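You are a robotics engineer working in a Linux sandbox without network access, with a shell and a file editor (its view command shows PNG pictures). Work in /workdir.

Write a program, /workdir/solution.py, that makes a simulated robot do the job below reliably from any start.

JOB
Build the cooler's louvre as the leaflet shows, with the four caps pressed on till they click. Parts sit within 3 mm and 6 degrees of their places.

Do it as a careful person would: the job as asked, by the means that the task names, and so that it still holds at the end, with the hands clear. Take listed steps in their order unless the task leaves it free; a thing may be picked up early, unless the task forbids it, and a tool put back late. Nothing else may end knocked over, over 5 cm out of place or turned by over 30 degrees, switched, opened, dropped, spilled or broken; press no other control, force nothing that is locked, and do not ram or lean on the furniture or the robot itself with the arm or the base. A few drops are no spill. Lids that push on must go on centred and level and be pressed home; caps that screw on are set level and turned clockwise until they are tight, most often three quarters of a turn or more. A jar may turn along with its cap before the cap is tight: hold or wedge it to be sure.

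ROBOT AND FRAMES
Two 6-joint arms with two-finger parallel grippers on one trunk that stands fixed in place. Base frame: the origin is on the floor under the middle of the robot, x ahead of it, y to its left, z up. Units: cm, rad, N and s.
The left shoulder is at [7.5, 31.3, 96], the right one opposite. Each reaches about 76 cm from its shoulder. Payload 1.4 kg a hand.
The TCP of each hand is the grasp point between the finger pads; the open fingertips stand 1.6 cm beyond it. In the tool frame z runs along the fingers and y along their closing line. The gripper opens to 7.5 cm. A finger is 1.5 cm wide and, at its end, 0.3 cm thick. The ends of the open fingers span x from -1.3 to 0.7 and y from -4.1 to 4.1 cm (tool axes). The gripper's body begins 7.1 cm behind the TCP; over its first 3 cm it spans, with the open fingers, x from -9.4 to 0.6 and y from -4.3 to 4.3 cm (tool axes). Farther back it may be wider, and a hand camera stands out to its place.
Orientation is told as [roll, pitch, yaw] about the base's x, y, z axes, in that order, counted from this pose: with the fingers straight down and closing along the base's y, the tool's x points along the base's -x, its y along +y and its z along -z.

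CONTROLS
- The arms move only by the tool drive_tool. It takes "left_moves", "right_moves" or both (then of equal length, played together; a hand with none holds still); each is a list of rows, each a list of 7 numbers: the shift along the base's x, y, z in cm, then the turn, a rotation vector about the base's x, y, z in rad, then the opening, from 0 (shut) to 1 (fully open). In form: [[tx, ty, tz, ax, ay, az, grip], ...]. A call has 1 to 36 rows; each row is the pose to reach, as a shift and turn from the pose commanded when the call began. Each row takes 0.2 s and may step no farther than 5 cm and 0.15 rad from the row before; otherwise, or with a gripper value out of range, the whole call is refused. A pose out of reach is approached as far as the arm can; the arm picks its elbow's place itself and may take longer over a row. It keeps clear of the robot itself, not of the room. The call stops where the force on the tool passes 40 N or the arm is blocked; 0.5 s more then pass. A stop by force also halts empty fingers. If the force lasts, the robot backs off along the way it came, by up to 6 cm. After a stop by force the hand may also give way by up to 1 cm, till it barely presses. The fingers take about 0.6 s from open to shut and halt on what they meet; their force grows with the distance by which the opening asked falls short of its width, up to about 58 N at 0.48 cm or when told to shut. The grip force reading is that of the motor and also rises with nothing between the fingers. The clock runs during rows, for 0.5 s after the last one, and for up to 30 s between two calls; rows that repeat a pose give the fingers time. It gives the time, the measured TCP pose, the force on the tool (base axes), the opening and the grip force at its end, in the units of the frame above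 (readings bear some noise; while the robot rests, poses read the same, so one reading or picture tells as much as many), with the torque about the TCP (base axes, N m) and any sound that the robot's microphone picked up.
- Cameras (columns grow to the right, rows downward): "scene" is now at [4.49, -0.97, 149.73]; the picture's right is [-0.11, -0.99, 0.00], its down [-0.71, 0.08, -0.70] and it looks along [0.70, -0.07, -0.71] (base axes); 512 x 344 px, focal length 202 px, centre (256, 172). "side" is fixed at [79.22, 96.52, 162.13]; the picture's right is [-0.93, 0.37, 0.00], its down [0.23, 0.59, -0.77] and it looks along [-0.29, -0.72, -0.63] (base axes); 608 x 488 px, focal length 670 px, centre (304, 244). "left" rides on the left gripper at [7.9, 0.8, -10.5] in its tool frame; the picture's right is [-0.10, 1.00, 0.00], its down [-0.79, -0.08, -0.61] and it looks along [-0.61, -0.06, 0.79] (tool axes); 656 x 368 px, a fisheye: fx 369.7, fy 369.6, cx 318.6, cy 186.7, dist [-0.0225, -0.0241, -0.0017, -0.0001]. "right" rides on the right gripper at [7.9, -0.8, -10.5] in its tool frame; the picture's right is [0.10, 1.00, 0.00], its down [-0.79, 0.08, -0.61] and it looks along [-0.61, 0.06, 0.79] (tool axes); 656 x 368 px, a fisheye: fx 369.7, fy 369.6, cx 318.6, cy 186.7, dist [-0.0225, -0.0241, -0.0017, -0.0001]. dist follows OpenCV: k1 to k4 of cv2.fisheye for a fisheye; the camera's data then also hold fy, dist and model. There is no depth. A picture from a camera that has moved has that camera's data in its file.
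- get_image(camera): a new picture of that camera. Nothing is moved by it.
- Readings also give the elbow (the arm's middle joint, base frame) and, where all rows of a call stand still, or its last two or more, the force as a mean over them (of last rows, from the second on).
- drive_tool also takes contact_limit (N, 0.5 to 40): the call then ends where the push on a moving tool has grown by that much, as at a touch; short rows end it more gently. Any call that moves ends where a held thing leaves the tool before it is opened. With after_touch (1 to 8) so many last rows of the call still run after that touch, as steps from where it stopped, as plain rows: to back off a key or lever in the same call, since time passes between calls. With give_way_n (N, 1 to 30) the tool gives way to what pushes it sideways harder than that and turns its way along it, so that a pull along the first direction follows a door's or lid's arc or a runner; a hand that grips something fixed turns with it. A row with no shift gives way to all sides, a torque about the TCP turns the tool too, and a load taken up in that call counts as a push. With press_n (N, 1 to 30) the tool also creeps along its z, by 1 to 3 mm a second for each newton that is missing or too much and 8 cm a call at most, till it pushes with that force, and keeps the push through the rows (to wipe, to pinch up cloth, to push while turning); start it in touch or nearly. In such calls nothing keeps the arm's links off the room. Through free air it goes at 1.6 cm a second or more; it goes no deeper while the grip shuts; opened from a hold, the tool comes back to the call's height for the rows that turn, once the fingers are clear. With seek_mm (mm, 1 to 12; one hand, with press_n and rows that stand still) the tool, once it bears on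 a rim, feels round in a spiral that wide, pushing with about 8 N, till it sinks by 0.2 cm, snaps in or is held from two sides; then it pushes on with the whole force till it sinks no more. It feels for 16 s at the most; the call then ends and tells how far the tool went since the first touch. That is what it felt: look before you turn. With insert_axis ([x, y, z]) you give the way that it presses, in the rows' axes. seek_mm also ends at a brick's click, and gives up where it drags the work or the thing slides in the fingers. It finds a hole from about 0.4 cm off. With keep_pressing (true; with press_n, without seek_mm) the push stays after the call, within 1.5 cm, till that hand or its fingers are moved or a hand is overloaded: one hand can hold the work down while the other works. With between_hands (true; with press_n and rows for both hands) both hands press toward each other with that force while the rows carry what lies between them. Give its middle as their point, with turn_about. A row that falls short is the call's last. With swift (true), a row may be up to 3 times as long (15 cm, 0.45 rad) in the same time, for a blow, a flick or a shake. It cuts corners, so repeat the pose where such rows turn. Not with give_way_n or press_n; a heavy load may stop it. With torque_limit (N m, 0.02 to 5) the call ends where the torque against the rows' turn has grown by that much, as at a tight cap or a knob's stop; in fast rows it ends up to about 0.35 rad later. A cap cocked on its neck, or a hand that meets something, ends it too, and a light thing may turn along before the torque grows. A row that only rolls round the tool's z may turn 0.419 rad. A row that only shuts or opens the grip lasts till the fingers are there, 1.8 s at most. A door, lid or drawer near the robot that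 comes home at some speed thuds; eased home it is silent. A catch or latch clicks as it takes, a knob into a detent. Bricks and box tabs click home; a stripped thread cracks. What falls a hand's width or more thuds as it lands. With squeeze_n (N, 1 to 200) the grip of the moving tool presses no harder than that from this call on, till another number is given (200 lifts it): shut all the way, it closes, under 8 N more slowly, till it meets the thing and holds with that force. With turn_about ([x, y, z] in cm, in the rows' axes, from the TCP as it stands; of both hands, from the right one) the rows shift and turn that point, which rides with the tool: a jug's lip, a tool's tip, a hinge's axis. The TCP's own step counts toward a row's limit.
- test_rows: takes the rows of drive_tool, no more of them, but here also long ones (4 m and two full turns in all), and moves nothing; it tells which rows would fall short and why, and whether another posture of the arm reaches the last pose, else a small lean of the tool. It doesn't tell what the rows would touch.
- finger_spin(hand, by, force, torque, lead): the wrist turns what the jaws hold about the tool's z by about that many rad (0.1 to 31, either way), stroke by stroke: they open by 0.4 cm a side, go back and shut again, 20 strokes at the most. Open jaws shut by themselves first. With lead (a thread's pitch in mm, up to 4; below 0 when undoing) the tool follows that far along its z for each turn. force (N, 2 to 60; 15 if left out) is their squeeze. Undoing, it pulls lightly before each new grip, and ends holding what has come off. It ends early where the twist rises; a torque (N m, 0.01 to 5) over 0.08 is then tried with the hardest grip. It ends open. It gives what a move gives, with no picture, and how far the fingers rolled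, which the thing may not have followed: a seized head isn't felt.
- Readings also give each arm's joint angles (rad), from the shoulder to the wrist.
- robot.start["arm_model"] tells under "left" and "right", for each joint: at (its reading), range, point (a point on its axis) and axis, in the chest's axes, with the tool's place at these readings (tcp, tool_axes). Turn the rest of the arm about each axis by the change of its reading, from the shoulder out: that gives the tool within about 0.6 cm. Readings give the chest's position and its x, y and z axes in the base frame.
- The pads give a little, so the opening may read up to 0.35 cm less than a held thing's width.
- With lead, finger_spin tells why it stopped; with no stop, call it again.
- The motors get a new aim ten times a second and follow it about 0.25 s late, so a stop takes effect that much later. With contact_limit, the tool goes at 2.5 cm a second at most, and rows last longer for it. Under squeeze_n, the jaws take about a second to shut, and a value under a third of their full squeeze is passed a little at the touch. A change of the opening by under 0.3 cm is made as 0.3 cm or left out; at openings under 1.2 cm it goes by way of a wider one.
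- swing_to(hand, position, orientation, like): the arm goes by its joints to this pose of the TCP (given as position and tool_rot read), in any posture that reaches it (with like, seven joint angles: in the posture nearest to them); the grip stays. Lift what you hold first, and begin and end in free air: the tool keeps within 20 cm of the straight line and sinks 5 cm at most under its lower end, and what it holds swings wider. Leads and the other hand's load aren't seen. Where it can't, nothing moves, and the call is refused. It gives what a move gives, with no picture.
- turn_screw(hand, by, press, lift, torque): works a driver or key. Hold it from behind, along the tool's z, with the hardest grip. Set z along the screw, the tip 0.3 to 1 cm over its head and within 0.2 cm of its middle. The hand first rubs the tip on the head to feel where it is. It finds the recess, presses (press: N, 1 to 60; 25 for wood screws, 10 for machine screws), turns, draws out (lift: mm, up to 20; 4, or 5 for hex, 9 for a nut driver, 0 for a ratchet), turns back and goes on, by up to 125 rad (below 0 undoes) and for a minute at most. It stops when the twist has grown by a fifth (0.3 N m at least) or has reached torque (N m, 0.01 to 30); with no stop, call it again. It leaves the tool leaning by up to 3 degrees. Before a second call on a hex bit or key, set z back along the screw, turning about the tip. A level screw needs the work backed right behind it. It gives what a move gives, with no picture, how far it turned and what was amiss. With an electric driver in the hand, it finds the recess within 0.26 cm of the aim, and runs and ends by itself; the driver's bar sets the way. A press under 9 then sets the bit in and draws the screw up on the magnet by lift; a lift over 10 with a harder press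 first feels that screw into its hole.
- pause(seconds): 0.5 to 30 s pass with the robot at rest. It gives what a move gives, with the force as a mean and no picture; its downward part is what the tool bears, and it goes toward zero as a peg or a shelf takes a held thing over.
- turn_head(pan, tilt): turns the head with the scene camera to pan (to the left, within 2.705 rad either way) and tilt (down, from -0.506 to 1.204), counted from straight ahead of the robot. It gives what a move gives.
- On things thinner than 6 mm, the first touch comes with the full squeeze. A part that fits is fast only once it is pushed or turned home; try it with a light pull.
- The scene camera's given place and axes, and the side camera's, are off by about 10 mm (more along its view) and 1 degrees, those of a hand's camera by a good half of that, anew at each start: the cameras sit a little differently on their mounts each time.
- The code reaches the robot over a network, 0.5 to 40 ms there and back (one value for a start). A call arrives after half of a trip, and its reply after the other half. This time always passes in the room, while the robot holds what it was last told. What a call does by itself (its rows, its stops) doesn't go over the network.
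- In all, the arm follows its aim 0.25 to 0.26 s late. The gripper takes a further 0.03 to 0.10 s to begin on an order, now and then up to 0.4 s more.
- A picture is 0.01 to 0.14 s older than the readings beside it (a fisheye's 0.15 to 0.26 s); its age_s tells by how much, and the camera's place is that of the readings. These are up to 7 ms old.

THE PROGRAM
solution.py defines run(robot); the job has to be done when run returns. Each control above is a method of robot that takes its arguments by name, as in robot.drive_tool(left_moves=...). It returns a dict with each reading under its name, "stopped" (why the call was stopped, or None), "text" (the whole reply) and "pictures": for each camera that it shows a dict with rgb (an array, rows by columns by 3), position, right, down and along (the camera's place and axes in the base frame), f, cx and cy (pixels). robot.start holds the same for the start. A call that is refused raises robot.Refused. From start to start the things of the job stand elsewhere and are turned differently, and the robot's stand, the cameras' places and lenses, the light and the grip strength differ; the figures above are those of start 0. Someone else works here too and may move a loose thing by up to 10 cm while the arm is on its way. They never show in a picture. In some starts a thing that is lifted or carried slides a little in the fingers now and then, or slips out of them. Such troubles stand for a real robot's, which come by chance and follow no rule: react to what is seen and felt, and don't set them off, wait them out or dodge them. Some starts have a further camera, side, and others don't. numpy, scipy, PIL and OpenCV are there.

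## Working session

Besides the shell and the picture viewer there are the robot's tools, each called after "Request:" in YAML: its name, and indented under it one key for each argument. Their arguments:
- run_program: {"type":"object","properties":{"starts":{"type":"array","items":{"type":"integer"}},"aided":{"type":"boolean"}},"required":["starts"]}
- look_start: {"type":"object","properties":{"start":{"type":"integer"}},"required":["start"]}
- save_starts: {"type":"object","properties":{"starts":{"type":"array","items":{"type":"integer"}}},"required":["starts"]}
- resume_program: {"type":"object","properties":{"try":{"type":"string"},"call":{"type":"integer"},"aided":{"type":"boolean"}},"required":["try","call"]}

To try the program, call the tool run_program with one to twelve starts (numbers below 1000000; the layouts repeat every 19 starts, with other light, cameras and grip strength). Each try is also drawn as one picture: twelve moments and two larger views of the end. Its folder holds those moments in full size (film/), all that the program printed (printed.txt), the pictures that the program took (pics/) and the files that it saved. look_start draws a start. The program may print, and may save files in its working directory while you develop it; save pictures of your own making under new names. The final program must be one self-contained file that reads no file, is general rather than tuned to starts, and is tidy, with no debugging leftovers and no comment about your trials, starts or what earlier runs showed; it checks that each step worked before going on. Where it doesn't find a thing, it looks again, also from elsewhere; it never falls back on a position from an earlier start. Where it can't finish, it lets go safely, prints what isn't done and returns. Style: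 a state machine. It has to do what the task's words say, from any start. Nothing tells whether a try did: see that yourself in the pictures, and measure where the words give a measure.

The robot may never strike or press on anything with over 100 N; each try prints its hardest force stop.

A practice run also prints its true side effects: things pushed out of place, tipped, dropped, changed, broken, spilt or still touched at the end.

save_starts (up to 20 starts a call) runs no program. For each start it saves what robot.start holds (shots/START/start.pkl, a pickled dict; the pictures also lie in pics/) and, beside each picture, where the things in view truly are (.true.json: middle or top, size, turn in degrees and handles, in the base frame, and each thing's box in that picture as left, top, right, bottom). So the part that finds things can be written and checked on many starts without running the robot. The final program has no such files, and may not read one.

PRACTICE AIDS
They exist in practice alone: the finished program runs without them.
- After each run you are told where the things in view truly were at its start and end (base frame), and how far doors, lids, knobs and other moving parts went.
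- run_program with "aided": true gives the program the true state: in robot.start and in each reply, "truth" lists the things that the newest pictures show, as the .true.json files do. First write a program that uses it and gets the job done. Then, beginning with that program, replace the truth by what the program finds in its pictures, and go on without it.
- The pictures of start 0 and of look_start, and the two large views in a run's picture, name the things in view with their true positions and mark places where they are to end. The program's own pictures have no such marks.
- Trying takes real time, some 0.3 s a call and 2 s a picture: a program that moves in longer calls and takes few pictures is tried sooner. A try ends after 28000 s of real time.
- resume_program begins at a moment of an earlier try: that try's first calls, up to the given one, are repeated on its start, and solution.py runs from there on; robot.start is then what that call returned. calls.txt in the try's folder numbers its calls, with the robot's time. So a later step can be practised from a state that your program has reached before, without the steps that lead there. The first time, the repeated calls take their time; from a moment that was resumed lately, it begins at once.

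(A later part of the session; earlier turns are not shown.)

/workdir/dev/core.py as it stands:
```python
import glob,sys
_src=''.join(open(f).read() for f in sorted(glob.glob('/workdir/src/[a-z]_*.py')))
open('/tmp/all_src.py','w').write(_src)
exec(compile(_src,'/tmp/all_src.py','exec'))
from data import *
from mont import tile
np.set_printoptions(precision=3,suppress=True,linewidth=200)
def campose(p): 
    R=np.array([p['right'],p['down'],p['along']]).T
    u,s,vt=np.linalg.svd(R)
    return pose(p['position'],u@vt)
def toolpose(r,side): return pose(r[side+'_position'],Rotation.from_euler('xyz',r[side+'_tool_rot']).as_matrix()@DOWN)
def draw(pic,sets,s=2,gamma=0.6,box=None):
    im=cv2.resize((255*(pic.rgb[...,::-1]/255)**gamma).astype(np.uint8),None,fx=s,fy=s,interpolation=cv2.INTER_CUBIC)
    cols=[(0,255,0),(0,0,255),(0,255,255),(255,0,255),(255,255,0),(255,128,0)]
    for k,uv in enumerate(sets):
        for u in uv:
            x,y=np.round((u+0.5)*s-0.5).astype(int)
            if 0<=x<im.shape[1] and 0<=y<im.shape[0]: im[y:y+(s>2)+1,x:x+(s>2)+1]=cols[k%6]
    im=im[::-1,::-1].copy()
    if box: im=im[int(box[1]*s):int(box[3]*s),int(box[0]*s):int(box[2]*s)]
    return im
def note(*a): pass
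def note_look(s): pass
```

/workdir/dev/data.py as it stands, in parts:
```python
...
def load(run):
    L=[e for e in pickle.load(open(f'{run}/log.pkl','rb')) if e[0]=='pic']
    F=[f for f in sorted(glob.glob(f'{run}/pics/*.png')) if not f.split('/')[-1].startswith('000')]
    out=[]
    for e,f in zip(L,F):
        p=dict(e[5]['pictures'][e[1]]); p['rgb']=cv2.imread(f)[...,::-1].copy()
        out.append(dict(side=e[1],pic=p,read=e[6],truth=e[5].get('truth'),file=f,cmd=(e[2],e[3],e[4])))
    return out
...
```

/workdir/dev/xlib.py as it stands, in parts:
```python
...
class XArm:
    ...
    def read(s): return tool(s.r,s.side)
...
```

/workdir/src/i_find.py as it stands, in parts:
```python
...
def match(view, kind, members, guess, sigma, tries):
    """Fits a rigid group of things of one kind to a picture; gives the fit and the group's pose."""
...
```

Request:
run_program:
  starts: [9]
  aided: true

```text
start 9: the program ran to its end; ended at 1943 s after 745 calls; force stops 0; side effects: none; picture: runs/034_start9/film.png
truly, at the start (base frame, cm): vane middle [51.7, 50.6, 75.8], turned -89.0 degrees; vane middle [51.7, 47.8, 75.8], turned -89.0 degrees; vane middle [51.7, 45.0, 75.8], turned -89.0 degrees; vane middle [51.8, 42.2, 75.8], turned -89.0 degrees; vane middle [51.8, 39.4, 75.8], turned -89.0 degrees; vane middle [51.9, 36.6, 75.8], turned -89.0 degrees; vane middle [51.9, 33.8, 75.8], turned -89.0 degrees; vane middle [51.9, 31.0, 75.8], turned -89.0 degrees; link bar middle [40.3, -22.4, 75.6], turned -76.0 degrees; keeper strip middle [50.9, -27.3, 75.2], turned -86.0 degrees; keeper strip middle [56.3, -26.9, 75.2], turned -86.0 degrees; press cap middle [42.0, 6.9, 74.3], turned 93.0 degrees; press cap middle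 [66.0, -38.3, 74.3], turned -68.0 degrees; press cap middle [65.5, -23.7, 74.3], turned -140.0 degrees; press cap middle [40.2, -37.7, 74.3], turned -91.0 degrees; strip rest middle [53.6, -27.1, 74.1], turned -86.0 degrees
truly, at the end (base frame, cm): vane middle [51.9, 31.0, 75.8], turned -89.0 degrees; link bar middle [40.2, -22.5, 75.6], turned 104.0 degrees; keeper strip middle [60.9, 5.8, 78.6], turned 88.0 degrees; keeper strip middle [60.5, -26.5, 74.0], turned -85.0 degrees; press cap middle [42.0, 6.9, 74.3], turned 93.0 degrees; press cap middle [65.5, -23.7, 74.3], turned -140.0 degrees; press cap middle [40.2, -37.7, 74.3], turned -91.0 degrees; strip rest middle [53.6, -27.1, 74.1], turned -86.0 degrees
drop link bar 29 height 11
A step failed: the link bar slipped out of the fingers.
drop keeper strip 125 height 13
A step failed: the keeper strip slipped out of the fingers.
A step failed: the keeper strip slipped out of the fingers.
A step failed: the keeper strip does not go in.
A step failed: the right hand can't reach its place.
No keeper strip that a hand can bring to its seat was found.
Not done: 1 x keeper strip
```

```bash
cd /workdir && grep -E "STATE (search|survey)|MOVE|TROUBLE|DROP|FALLEN|found|STOP|LEFT|HELD|shut" runs/034_start9/notes.txt | cut -c1-200
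```

```text
[0] STATE survey
[18] found [8, 2, 1, 4] [ 69.57 -20.99]q0.94/248 c0.98 [43.12  7.35]q0.86/269 c0.98 [ 45.46 -37.14]q0.88/172 c0.87 [ 71.4  -35.76]q0.90/239 c0.79
[18] MOVE link bar right 0.96 lean 0 tilt 40.00 [ 44.17 -21.92] [54.5   7.52] True
[25] shut 1.92 31.30 [-0.09 -0.02  0.09  0.01  0.   -0.  ]
[29] DROP link bar [56.02  1.42 83.67] 0.04
[29] TROUBLE the link bar slipped out of the fingers
[31] STATE search
[53] FALLEN link bar [ 54.67 -11.68  75.81] [-0.21  0.97 -0.08] 0.81
[53] found [8, 2, 1, 4] [ 69.57 -20.99]q0.94/248 c0.98 [43.12  7.35]q0.86/269 c0.98 [ 45.46 -37.14]q0.88/172 c0.87 [ 71.4  -35.76]q0.90/239 c0.79
[53] MOVE link bar right 6.16 lean 0 tilt -40.00 [ 54.67 -11.68] [38. 10.] False
[65] shut 1.92 26.10 [ 0.08 -0.01  0.02  0.    0.   -0.  ]
[84] LEFT link bar [-0.04  0.01 -0.1  -0.   -0.    0.  ]
[84] MOVE link bar right 0.35 lean 0 tilt 25.00 [37.99  9.96] [ 44.17 -21.92] True
[92] shut 1.92 26.00 [-0.06  0.05  0.04  0.    0.   -0.  ]
[114] LEFT link bar [ 0.02 -0.05 -0.25  0.02  0.    0.  ]
[114] MOVE keeper strip right 5.76 lean -35 tilt 24.18 [ 60.49 -24.94] [61.99  7.91] True
[120] shut 1.60 26.20 [-0.13 -0.08  0.08  0.    0.01 -0.  ]
[125] DROP keeper strip [ 61.41 -20.71  85.53] 0.00
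[125] TROUBLE the keeper strip slipped out of the fingers
[127] STATE search
[149] FALLEN keeper strip [ 64.57 -24.26  72.43] [-0.  0.  1.] 0.94
[149] found [8, 2, 1, 4] [ 69.57 -20.99]q0.94/248 c0.98 [43.12  7.35]q0.86/269 c0.98 [ 45.46 -37.14]q0.88/172 c0.87 [ 71.4  -35.76]q0.90/239 c0.79
[149] MOVE keeper strip right 5.79 lean -35 tilt 24.18 [ 55.12 -25.79] [61.99  7.91] True
[156] shut 1.60 26.60 [-0.21 -0.11 -0.02  0.    0.01 -0.  ]
[157] STOP right stopped in row 6 (right hand): the held thing left the tool; the commanded pose is now the measured one None
[157] TROUBLE the keeper strip slipped out of the fingers
[159] STATE search
[181] FALLEN keeper strip [ 55.49 -25.6   74.25] [-0.    1.    0.03] 0.92
[181] found [8, 2, 1, 4] [ 69.57 -20.99]q0.94/248 c0.98 [43.12  7.35]q0.86/269 c0.98 [ 45.46 -37.14]q0.88/172 c0.87 [ 71.4  -35.76]q0.90/239 c0.79
[181] MOVE keeper strip right 6.26 lean -35 tilt 16.27 [ 55.49 -25.6 ] [61.99  7.91] True
[190] shut 1.60 26.40 [-0.19 -0.04  0.04  0.    0.01 -0.01]
[620] TROUBLE the keeper strip does not go in
[621] TROUBLE the right hand can't reach its place
[628] STATE search
[650] FALLEN keeper strip [52.67  0.96 76.42] [-0.19  0.01 -0.98] 0.93
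[650] found [8, 2, 1, 4] [ 69.57 -20.99]q0.94/248 c0.98 [43.12  7.35]q0.86/269 c0.98 [ 45.46 -37.14]q0.88/172 c0.87 [ 71.4  -35.76]q0.90/239 c0.79
[650] MOVE keeper strip left 3.67 lean 35 tilt -0.00 [52.67  0.96] [61.99  7.91] True
[658] shut 1.60 31.00 [-0.09  0.03 -0.02  0.    0.   -0.01]
[678] HELD UP [ 0.09  0.    2.07  0.   -0.01 -0.  ] [-2.   1.   2.4]
[686] HELD UP [ 0.11  0.06  1.9   0.01 -0.02 -0.01] [-0.7 -0.4  2.1]
[705] HELD UP [ 0.11  0.34  2.14  0.02 -0.01  0.01] [-1.1 -0.4  0.7]
[716] HELD UP [-0.01  0.09  2.11  0.01 -0.01 -0.01] [-4.9  2.1  2.3]
[743] LEFT keeper strip [-0.07 -0.03  0.02  0.01 -0.   -0.  ]
```

View /workdir/runs/034_start9/film.png

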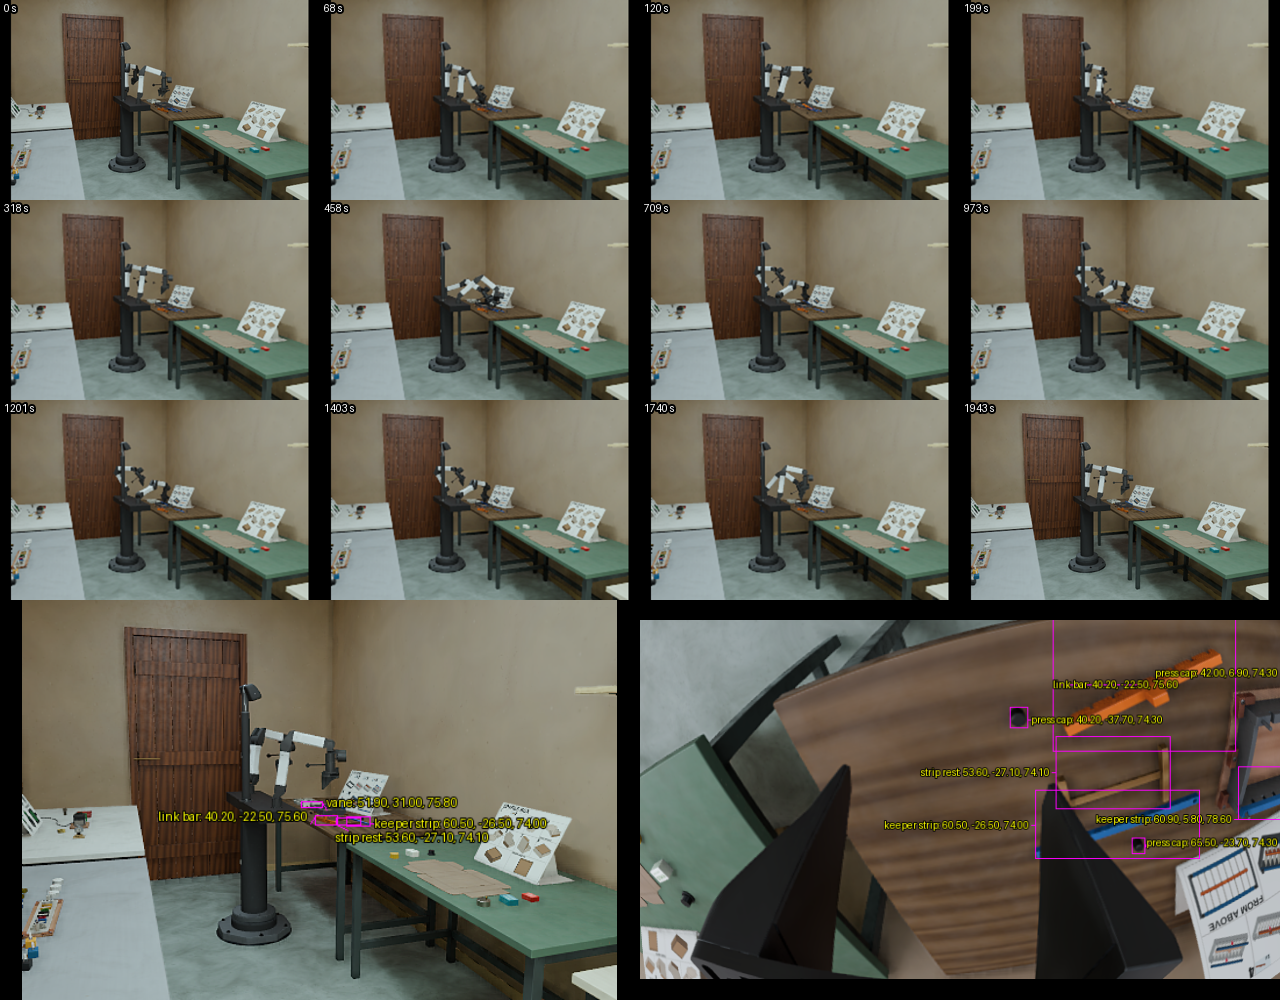

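```bash
cd /workdir && awk -F'[][]' '$2>=181 && $2<=235' runs/034_start9/notes.txt | grep -v "  fit\|  fallen\|  try" | cut -c1-220; ls runs/034_start9/look0[12]* | tr '\n' ' '
```

```text
[181] FALLEN keeper strip [ 55.49 -25.6   74.25] [-0.    1.    0.03] 0.92
[181] found [8, 2, 1, 4] [ 69.57 -20.99]q0.94/248 c0.98 [43.12  7.35]q0.86/269 c0.98 [ 45.46 -37.14]q0.88/172 c0.87 [ 71.4  -35.76]q0.90/239 c0.79
[181] STATE choose
[181] MOVE keeper strip right 6.26 lean -35 tilt 16.27 [ 55.49 -25.6 ] [61.99  7.91] True
[181] STATE take
[184]   look r:F0.00/0 L0.30/183 t0.91/439 c1.00 x [-0.07  0.09  0.04 -0.51 -0.02 -0.29]
[184] take right keeper strip [ 2.58  0.96 -1.13  0.01 -0.01  0.02]
[185] home 1 [0.05 0.04 0.08]
[186]   look r:F0.00/0 L0.00/0 t0.94/500 c1.00 x [ 0.2   0.02 -0.06  0.38 -0.    0.04]
[186] take right keeper strip [ 0.11 -0.48  0.06 -0.01 -0.01 -0.03]
[187] home 1 [0.05 0.01 0.03]
[188]   look r:F0.00/0 L0.00/0 t0.95/487 c1.00 x [ 0.    0.01 -0.01  0.01 -0.   -0.01]
[188] take right keeper strip [ 0.07 -0.03  0.01  0.   -0.01 -0.  ]
[189] down [-0.18 -0.07 -0.16  0.    0.   -0.  ] [-1.2  0.1  0.8]
[190] shut 1.60 26.40 [-0.19 -0.04  0.04  0.    0.01 -0.01]
[191] STATE carry
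[196]   look r:F0.72/551 L0.00/0 t0.86/364 l:F0.85/700 L0.31/210 t0.95/347 c1.00 x [ 0.21 -0.1  -0.19  0.16 -0.07  0.12  0.18  0.08  0.04]
[196] STATE set_in
[204] home 8 [0.63 0.5  0.44]
[206]   look r:F0.70/429 L0.00/0 t0.75/362 l:F0.81/700 L0.31/210 t0.92/361 c0.97 x [ 0.   -0.07 -0.06  0.08 -0.05 -0.01 -0.    0.01  0.  ]
[206] line keeper strip [-0.49  0.59 -0.33 -0.03  0.    0.  ] [-0.3  0.1 -0.6]
[214] home 8 [1.07 0.81 0.21]
[216]   look r:F0.70/439 L0.00/0 t0.86/359 l:F0.81/700 L0.32/210 t0.90/372 c0.99 x [-0.05 -0.02 -0.05  0.01 -0.01 -0.05 -0.02 -0.01 -0.03]
[216] line keeper strip [-0.74  1.08 -0.13 -0.03  0.    0.  ] [-0.2 -0.9 -0.1]
[224] home 8 [1.62 1.37 1.19]
[226]   look r:F0.66/417 L0.00/0 t0.84/360 l:F0.80/700 L0.31/210 t0.95/378 c1.00 x [ 0.09  0.06  0.03  0.    0.01  0.04  0.02 -0.    0.  ]
[226] line keeper strip [-1.34  1.69 -1.15  0.    0.01 -0.  ] [ 0.8 -0.1  0.2]
[234] home 8 [1.41 1.19 0.22]
runs/034_start9/look0101.jpg runs/034_start9/look0106.jpg runs/034_start9/look0110.jpg runs/034_start9/look0114.jpg runs/034_start9/look0116.jpg runs/034_start9/look0118.jpg runs/034_start9/look0151.jpg runs/034_start9/look0154.jpg runs/034_start9/look0184.jpg runs/034_start9/look0186.jpg runs/034_start9/look0188.jpg runs/034_start9/look0196.jpg runs/034_start9/look0206.jpg runs/034_start9/look0216.jpg runs/034_start9/look0226.jpg runs/034_start9/look0236.jpg runs/034_start9/look0240.jpg runs/034_start9/look0250.jpg runs/034_start9/look0260.jpg runs/034_start9/look0270.jpg runs/034_start9/look0280.jpg runs/034_start9/look0283.jpg runs/034_start9/look0293.jpg 
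```

```bash
cd /workdir && python3 - <<'EOF'
import pickle
L=pickle.load(open('runs/034_start9/log.pkl','rb'))
for n in (192,197,198,199,204):
    print(n,L[n][0],L[n][2]['text'][:700].replace('\n',' | '))
    print(L[n][2]['right_joint angles'])
EOF
```

```text
192 drive_tool time_s: 502.0 | left_position: [30.62, 41.33, 98.86] | left_tool_rot: [0.002, 0.012, 0.435] | left_wrist_force: [0.5, 0.3, 0.5] | left_torque: [0.0, 0.01, -0.03] | left_width: 7.44 | left_grip_force: 0.1 | left_joint angles: [-0.431, 0.175, 0.0, 1.604, 1.375, 1.573, 0.003] | left_elbow: [12.01, 32.7, 122.0] | right_position: [60.96, 4.94, 84.13] | right_tool_rot: [-0.612, -0.314, 1.721] | right_wrist_force: [3.1, 3.1, -0.7] | right_torque: [-0.01, 0.0, 0.03] | right_width: 1.6 | right_grip_force: 26.5 | right_joint angles: [0.635, 1.208, 0.0, 0.651, 0.606, 1.614, -1.004] | right_elbow: [27.5, -14.21, 105.4] | right joints allow a turn about the tool's z of: [0.349, -1.047] | chest position: [-0.0, -0.02, 96.01] | chest axes: [[1
[0.635, 1.208, 0.0, 0.651, 0.606, 1.614, -1.004]
197 drive_tool time_s: 512.7 | left_position: [27.41, 17.27, 102.28] | left_tool_rot: [-0.053, -0.658, -0.244] | left_wrist_force: [-0.5, 0.2, -0.4] | left_torque: [0.03, -0.01, 0.01] | left_width: 7.44 | left_grip_force: 0.0 | left_joint angles: [0.595, -0.51, 0.0, 2.122, 0.887, 1.731, 0.279] | left_elbow: [-3.01, 36.12, 119.01] | right_position: [60.08, 4.79, 81.23] | right_tool_rot: [-0.49, -0.328, 1.695] | right_wrist_force: [-0.1, -0.6, -0.6] | right_torque: [-0.01, 0.02, 0.01] | right_width: 1.6 | right_grip_force: 26.4 | right_joint angles: [0.623, 1.365, 0.0, 0.393, 0.801, 1.546, -0.981] | right_elbow: [28.6, -13.79, 101.39] | right joints allow a turn about the tool's z of: [0.0, -1.047] | chest position: [-0.0, -0.02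, 96.01] | chest 
[0.623, 1.365, 0.0, 0.393, 0.801, 1.546, -0.981]
198 drive_tool time_s: 516.1 | left_position: [27.41, 17.27, 102.28] | left_tool_rot: [-0.053, -0.658, -0.244] | left_wrist_force: [-0.3, -0.8, -0.1] | left_torque: [0.0, -0.06, -0.02] | left_width: 7.44 | left_grip_force: 0.0 | left_joint angles: [0.595, -0.51, 0.0, 2.122, 0.887, 1.731, 0.279] | left_elbow: [-3.01, 36.12, 119.01] | right_position: [60.23, 5.0, 81.37] | right_tool_rot: [-0.497, -0.339, 1.697] | right_wrist_force: [2.8, 2.3, -1.4] | right_torque: [-0.03, 0.03, 0.05] | right_width: 1.6 | right_grip_force: 25.9 | right_joint angles: [0.621, 1.36, 0.0, 0.403, 0.785, 1.541, -0.979] | right_elbow: [28.58, -13.79, 101.51] | right joints allow a turn about the tool's z of: [0.0, -1.047] | chest position: [-0.0, -0.02, 96.01] | chest a
[0.621, 1.36, 0.0, 0.403, 0.785, 1.541, -0.979]
199 drive_tool time_s: 519.4 | left_position: [27.41, 17.27, 102.28] | left_tool_rot: [-0.053, -0.658, -0.244] | left_wrist_force: [-0.5, 0.0, 0.1] | left_torque: [0.03, -0.01, -0.01] | left_width: 7.44 | left_grip_force: 0.2 | left_joint angles: [0.595, -0.51, 0.0, 2.122, 0.887, 1.731, 0.279] | left_elbow: [-3.01, 36.12, 119.01] | right_position: [60.26, 4.89, 81.57] | right_tool_rot: [-0.497, -0.339, 1.697] | right_wrist_force: [2.5, 1.1, -1.0] | right_torque: [-0.01, -0.04, -0.02] | right_width: 1.6 | right_grip_force: 26.7 | right_joint angles: [0.621, 1.354, 0.0, 0.408, 0.787, 1.539, -0.979] | right_elbow: [28.58, -13.8, 101.69] | right joints allow a turn about the tool's z of: [0.0, -1.047] | chest position: [-0.0, -0.02, 96.01] | chest
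[0.621, 1.354, 0.0, 0.408, 0.787, 1.539, -0.979]
204 drive_tool time_s: 536.2 | left_position: [27.41, 17.28, 102.28] | left_tool_rot: [-0.053, -0.658, -0.244] | left_wrist_force: [-1.1, -0.3, -1.1] | left_torque: [0.02, -0.04, 0.01] | left_width: 7.44 | left_grip_force: 0.0 | left_joint angles: [0.595, -0.51, 0.0, 2.122, 0.887, 1.731, 0.279] | left_elbow: [-3.01, 36.12, 119.01] | right_position: [60.05, 4.86, 81.12] | right_tool_rot: [-0.492, -0.333, 1.695] | right_wrist_force: [-0.3, 0.1, -0.6] | right_torque: [0.0, -0.01, 0.05] | right_width: 1.6 | right_grip_force: 26.3 | right_joint angles: [0.623, 1.347, 0.0, 0.435, 0.773, 1.545, -0.979] | right_elbow: [28.51, -13.81, 101.91] | right joints allow a turn about the tool's z of: [0.0, -1.047] | chest position: [-0.0, -0.02, 96.01] | chest
[0.623, 1.347, 0.0, 0.435, 0.773, 1.545, -0.979]
```

View /workdir/runs/034_start9/look0206.jpg

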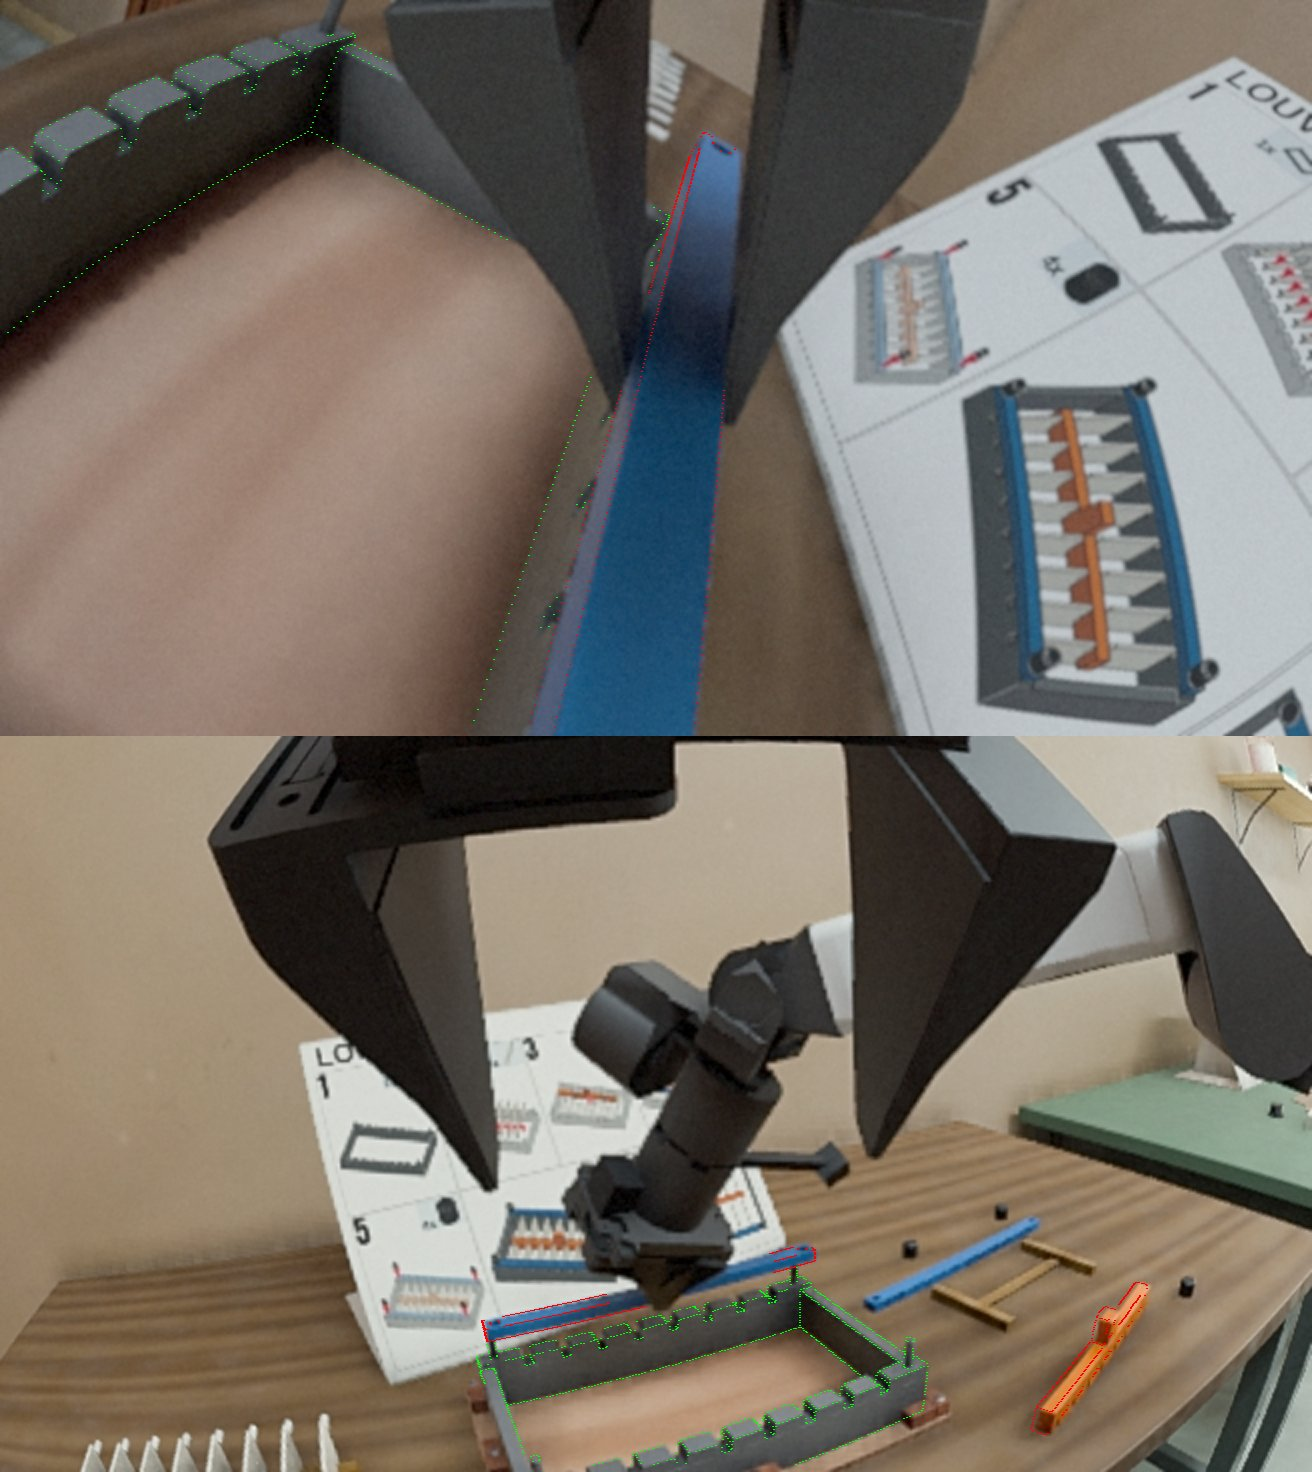

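```bash
cd /workdir && python3 - <<'EOF'
import glob,re
for d in sorted(glob.glob('runs/02[4-9]*')+glob.glob('runs/03[01]*')):
    try: L=open(d+'/notes.txt').read().split('\n')
    except: continue
    out=[];cur=None
    for l in L:
        m=re.match(r'\[(\d+)\] MOVE (\w+)(?: \w+)? (left|right) ([\d.]+)',l)
        if m: cur=[m[2][:4],m[3][0],float(m[4]),l.endswith('True'),0,0,0]; out.append(cur)
        m=re.match(r'\[(\d+)\] home (\d+) \[(.*)\]',l)
        if m and cur:
            cur[4]+=int(m[2])
            if m[2]=='8': cur[5]=max(cur[5],max(map(float,m[3].split())))
        if 'HELD UP' in l and cur: cur[6]+=1
    s=int(d.split('start')[1])
    print(d[5:],'L',s%19,' '.join(f"{c[0]}-{c[1]}:{c[2]:.1f}{'S' if c[3] else ''}/h{c[4]}/m{c[5]:.2f}/u{c[6]}" for c in out if c[2]>4.5 and c[3] or c[5]>0.2 or c[6]>1))
EOF
```

```text
024_start103 L 8 link-r:1.7S/h21/m0.30/u0 keep-r:5.2S/h18/m0.10/u0 keep-r:4.5S/h15/m0.19/u0
024_start104 L 9 keep-r:5.3S/h3/m0.00/u0
024_start114 L 0 vane-l:3.1S/h214/m1.27/u11 vane-l:4.7S/h19/m0.58/u2 keep-r:4.9S/h4/m0.00/u0 keep-r:4.5S/h7/m0.00/u0
024_start115 L 1 keep-r:6.2S/h24/m0.52/u0 keep-r:4.7S/h42/m0.19/u1 cap-r:1.2S/h15/m0.42/u0
024_start124 L 10 
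024_start131 L 17 keep-r:5.1S/h14/m0.00/u0
024_start138 L 5 keep-r:5.1S/h12/m0.18/u0
025_start107 L 12 
025_start109 L 14 keep-r:4.7S/h10/m0.00/u0 cap-l:0.9S/h19/m0.36/u0
025_start110 L 15 keep-r:5.0S/h9/m0.00/u0
025_start111 L 16 
025_start116 L 2 keep-r:4.9S/h14/m0.11/u0 keep-r:4.7S/h11/m0.00/u0
025_start117 L 3 keep-r:4.7S/h13/m0.00/u1 cap-r:1.4S/h27/m0.24/u0
025_start140 L 7 keep-r:4.7S/h1/m0.00/u0 keep-r:4.7S/h0/m0.00/u0 keep-r:4.7S/h0/m0.00/u0 keep-r:5.2S/h15/m0.15/u0
025_start89 L 13 
026_start140 L 7 
026_start89 L 13 
027_start152 L 0 keep-r:5.3S/h10/m0.00/u0
027_start153 L 1 keep-r:6.6S/h23/m0.14/u1
027_start156 L 4 keep-r:5.6S/h3/m0.00/u0
027_start157 L 5 keep-r:4.6S/h13/m0.00/u0 keep-l:2.2S/h66/m1.06/u0 keep-r:4.6S/h5/m0.00/u0 keep-r:5.0S/h10/m0.00/u0
027_start158 L 6 keep-r:4.9S/h8/m0.00/u0
027_start159 L 7 keep-r:5.0S/h6/m0.00/u0
027_start160 L 8 keep-r:5.6S/h5/m0.00/u0
027_start89 L 13 link-r:1.7S/h32/m0.31/u0 keep-r:5.6S/h130/m0.72/u4
028_start154 L 2 keep-r:5.2S/h14/m0.00/u0
028_start155 L 3 vane-l:1.7S/h14/m0.23/u0 keep-r:4.7S/h20/m0.00/u0
028_start161 L 9 keep-r:5.8S/h9/m0.00/u0
028_start162 L 10 keep-r:4.8S/h16/m0.22/u0
028_start163 L 11 keep-r:5.5S/h2/m0.00/u0 keep-r:5.5S/h3/m0.00/u0 keep-r:6.7S/h0/m0.00/u0 keep-r:5.6S/h9/m0.00/u0 keep-r:6.3S/h10/m0.00/u0
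028_start164 L 12 
028_start165 L 13 keep-r:5.6S/h9/m0.00/u0
028_start176 L 5 link-r:1.2S/h13/m0.22/u0 keep-r:4.6S/h13/m0.00/u1 keep-r:4.9S/h5/m0.00/u0
029_start166 L 14 keep-r:5.1S/h6/m0.00/u0
029_start167 L 15 keep-r:5.3S/h6/m0.00/u0
029_start168 L 16 vane-l:1.4S/h16/m0.00/u2 keep-r:5.2S/h10/m0.00/u0
029_start169 L 17 keep-r:5.5S/h15/m0.03/u0
029_start170 L 18 keep-r:4.7S/h12/m0.00/u0 cap-r:0.8S/h56/m2.20/u0 cap-r:1.3S/h56/m2.25/u0 cap-r:1.5S/h56/m2.25/u0 cap-r:1.7S/h56/m2.31/u0 cap-r:1.8S/h56/m2.40/u0 cap-r:1.9S/h56/m2.38/u0 cap-r:2.0S/h56/m2.55/u0 cap-r:2.2S/h56/m2.08/u0 cap-r:2.5S/h56/m2.13/u0 cap-r:2.6S/h56/m2.20/u0 cap-r:2.8S/h56/m2.21/u0 cap-r:2.9S/h56/m2.26/u0 cap-r:2.9S/h56/m2.31/u0 cap-r:3.0S/h56/m2.38/u0
029_start175 L 4 keep-r:5.6S/h6/m0.00/u0
029_start182 L 11 keep-r:5.5S/h9/m0.00/u0 keep-r:4.5S/h12/m0.00/u0
029_start183 L 12 keep-r:4.8S/h2/m0.00/u0 keep-r:4.8S/h7/m0.00/u0
031_start171 L 0 keep-r:5.3S/h48/m0.00/u4
031_start172 L 1 keep-r:6.8S/h32/m0.28/u0
031_start177 L 6 keep-r:4.9S/h7/m0.00/u0
031_start178 L 7 keep-r:5.0S/h10/m0.00/u0
031_start179 L 8 keep-r:5.6S/h50/m0.33/u1
031_start181 L 10 keep-r:4.8S/h11/m0.00/u0 cap-l:1.6S/h12/m0.33/u0
031_start184 L 13 keep-r:5.6S/h11/m0.00/u0
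031_start189 L 18 keep-r:4.7S/h7/m0.00/u0
```

```bash
cd /workdir && cat dev/off.py | head -40; python3 - <<'EOF'
import glob,re,pickle,numpy as np
for d in sorted(glob.glob('runs/02[79]*')+glob.glob('runs/03[14]*')):
    try: S=pickle.load(open(d+'/snaps.pkl','rb'))
    except: continue
    out=[];last=None
    for n in sorted(S):
        g=[t for t in S[n]['things'] if t[0]=='keeper strip' and t[2]]
        if not g: last=None; continue
        G=g[0][3]; a=np.degrees(np.arcsin(abs(G[1,2])))
        if last is None: out.append([]); last=1
        out[-1].append(a)
    print(d[5:],' | '.join(' '.join(f'{a:.0f}' for a in o[::max(1,len(o)//6)]) for o in out if o[0]>15))
EOF
```

```text
"""offline stand-ins"""
from core import *
class FakeRobot:
    def __init__(s,start): s.start=start
def survey_world(s):
    st=pickle.load(open(f'/workdir/shots/{s}/start.pkl','rb')); W=World(FakeRobot(st)); H=dict(zip(('left','right'),W.hands)); views=[]
    for d in load(survey(s)):
        h=H[d['side']]; h.take(d['read']); views.append(View(h,d['pic']))
    for h in W.hands: h.take(st)
    return W,views
def show(obs,s=1.5,**k):
    ims=[]
    for v in obs.views:
        ims.append(draw(v.picture,[x.pixels(x.outline(obs.fit.sights,1500)[0]) for x in obs.fit.sights if x.used and x.picture is v.picture],s=s,**k))
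    return ims
def run_world(run,upto=None):
    L=calls(run); W=World(FakeRobot(L[0][2])); H=dict(zip(('left','right'),W.hands)); views=[]
    for name,kw,r in L[1:upto]:
        if name=='drive_tool':
            for side,h in H.items():
                if side+'_moves' in kw: h.take(r)
        if name=='get_image': views.append(View(H[kw['camera']],r['pictures'][kw['camera']]))
    for h in W.hands: h.take(L[0][2])
    return W,views
def ready(s):
    import os
    f=f'/tmp/r{s}.pkl'
    if os.path.exists(f): return pickle.load(open(f,'rb'))
    if s>18: W,V=run_world(f'../runs/009_start{s}'); V=V[:4]+V[8:12]
    else: W,V=survey_world(s)
    for h in W.hands: h.calibrate([h.first_view]+[v for v in V if v.hand is h][:2])
    for h in W.hands:
        vs=[v for v in V if v.hand is h]
        for v in vs: v.tool=h.pose_at(v.joints)
        find_frame(W,vs)
    anchor(W,V); anchor(W,V)
    tr=truth(s%19); t=tr['louvre frame'][0]; G=level([*t['centre'][:2],t['foot_top_z'][0]],t['yaw']*DEG)
    if G[:3,0]@W.frame.T[:3,0]<0: G=G@HALF_TURN
    G=G@inv(W.frame.T)
    for v in V: v.picture._responses={}; v.picture._likeness={}
027_start152 35 35 35 35 35 35 35 35 35 34 | 35 35 34 34
027_start153 35 34 34 34 34 34 34
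027_start156 36 35 35
027_start157 35 35 34 34 34 34
027_start158 36 36 36
027_start159 35 35 34
027_start160 35 38 38
027_start89 36 33 32 33 33 34 36
029_start166 35 35 35
029_start167 35 34 34
029_start168 35 34 33 33 33
029_start169 36 36 36 36 | 36 35 35 35
029_start170 36 35 35 35 35
029_start175 36 34 33 34
029_start182 36 35 34 | 36 37 37 37
029_start183 35 34 33 33
031_start171 35 35 35 35 35 35 35 35 34 34 | 35 35 35 35 35 35 35 35 35
031_start172 35 34 34 34 34 34
031_start177 35 35 34 34
031_start178 35 35 35 35 35
031_start179 36 35 35 35 35 35 35 35 35 36
031_start181 35 36 36 36 36 36 36 36 35 35 | 36 34 34 33 34 | 35 35 36
031_start184 35 34 33 33 33
031_start189 35 35 35 35
034_start9 35 12 2 0 1 1 0 | 35 35 35 35 36 36 36 36
```

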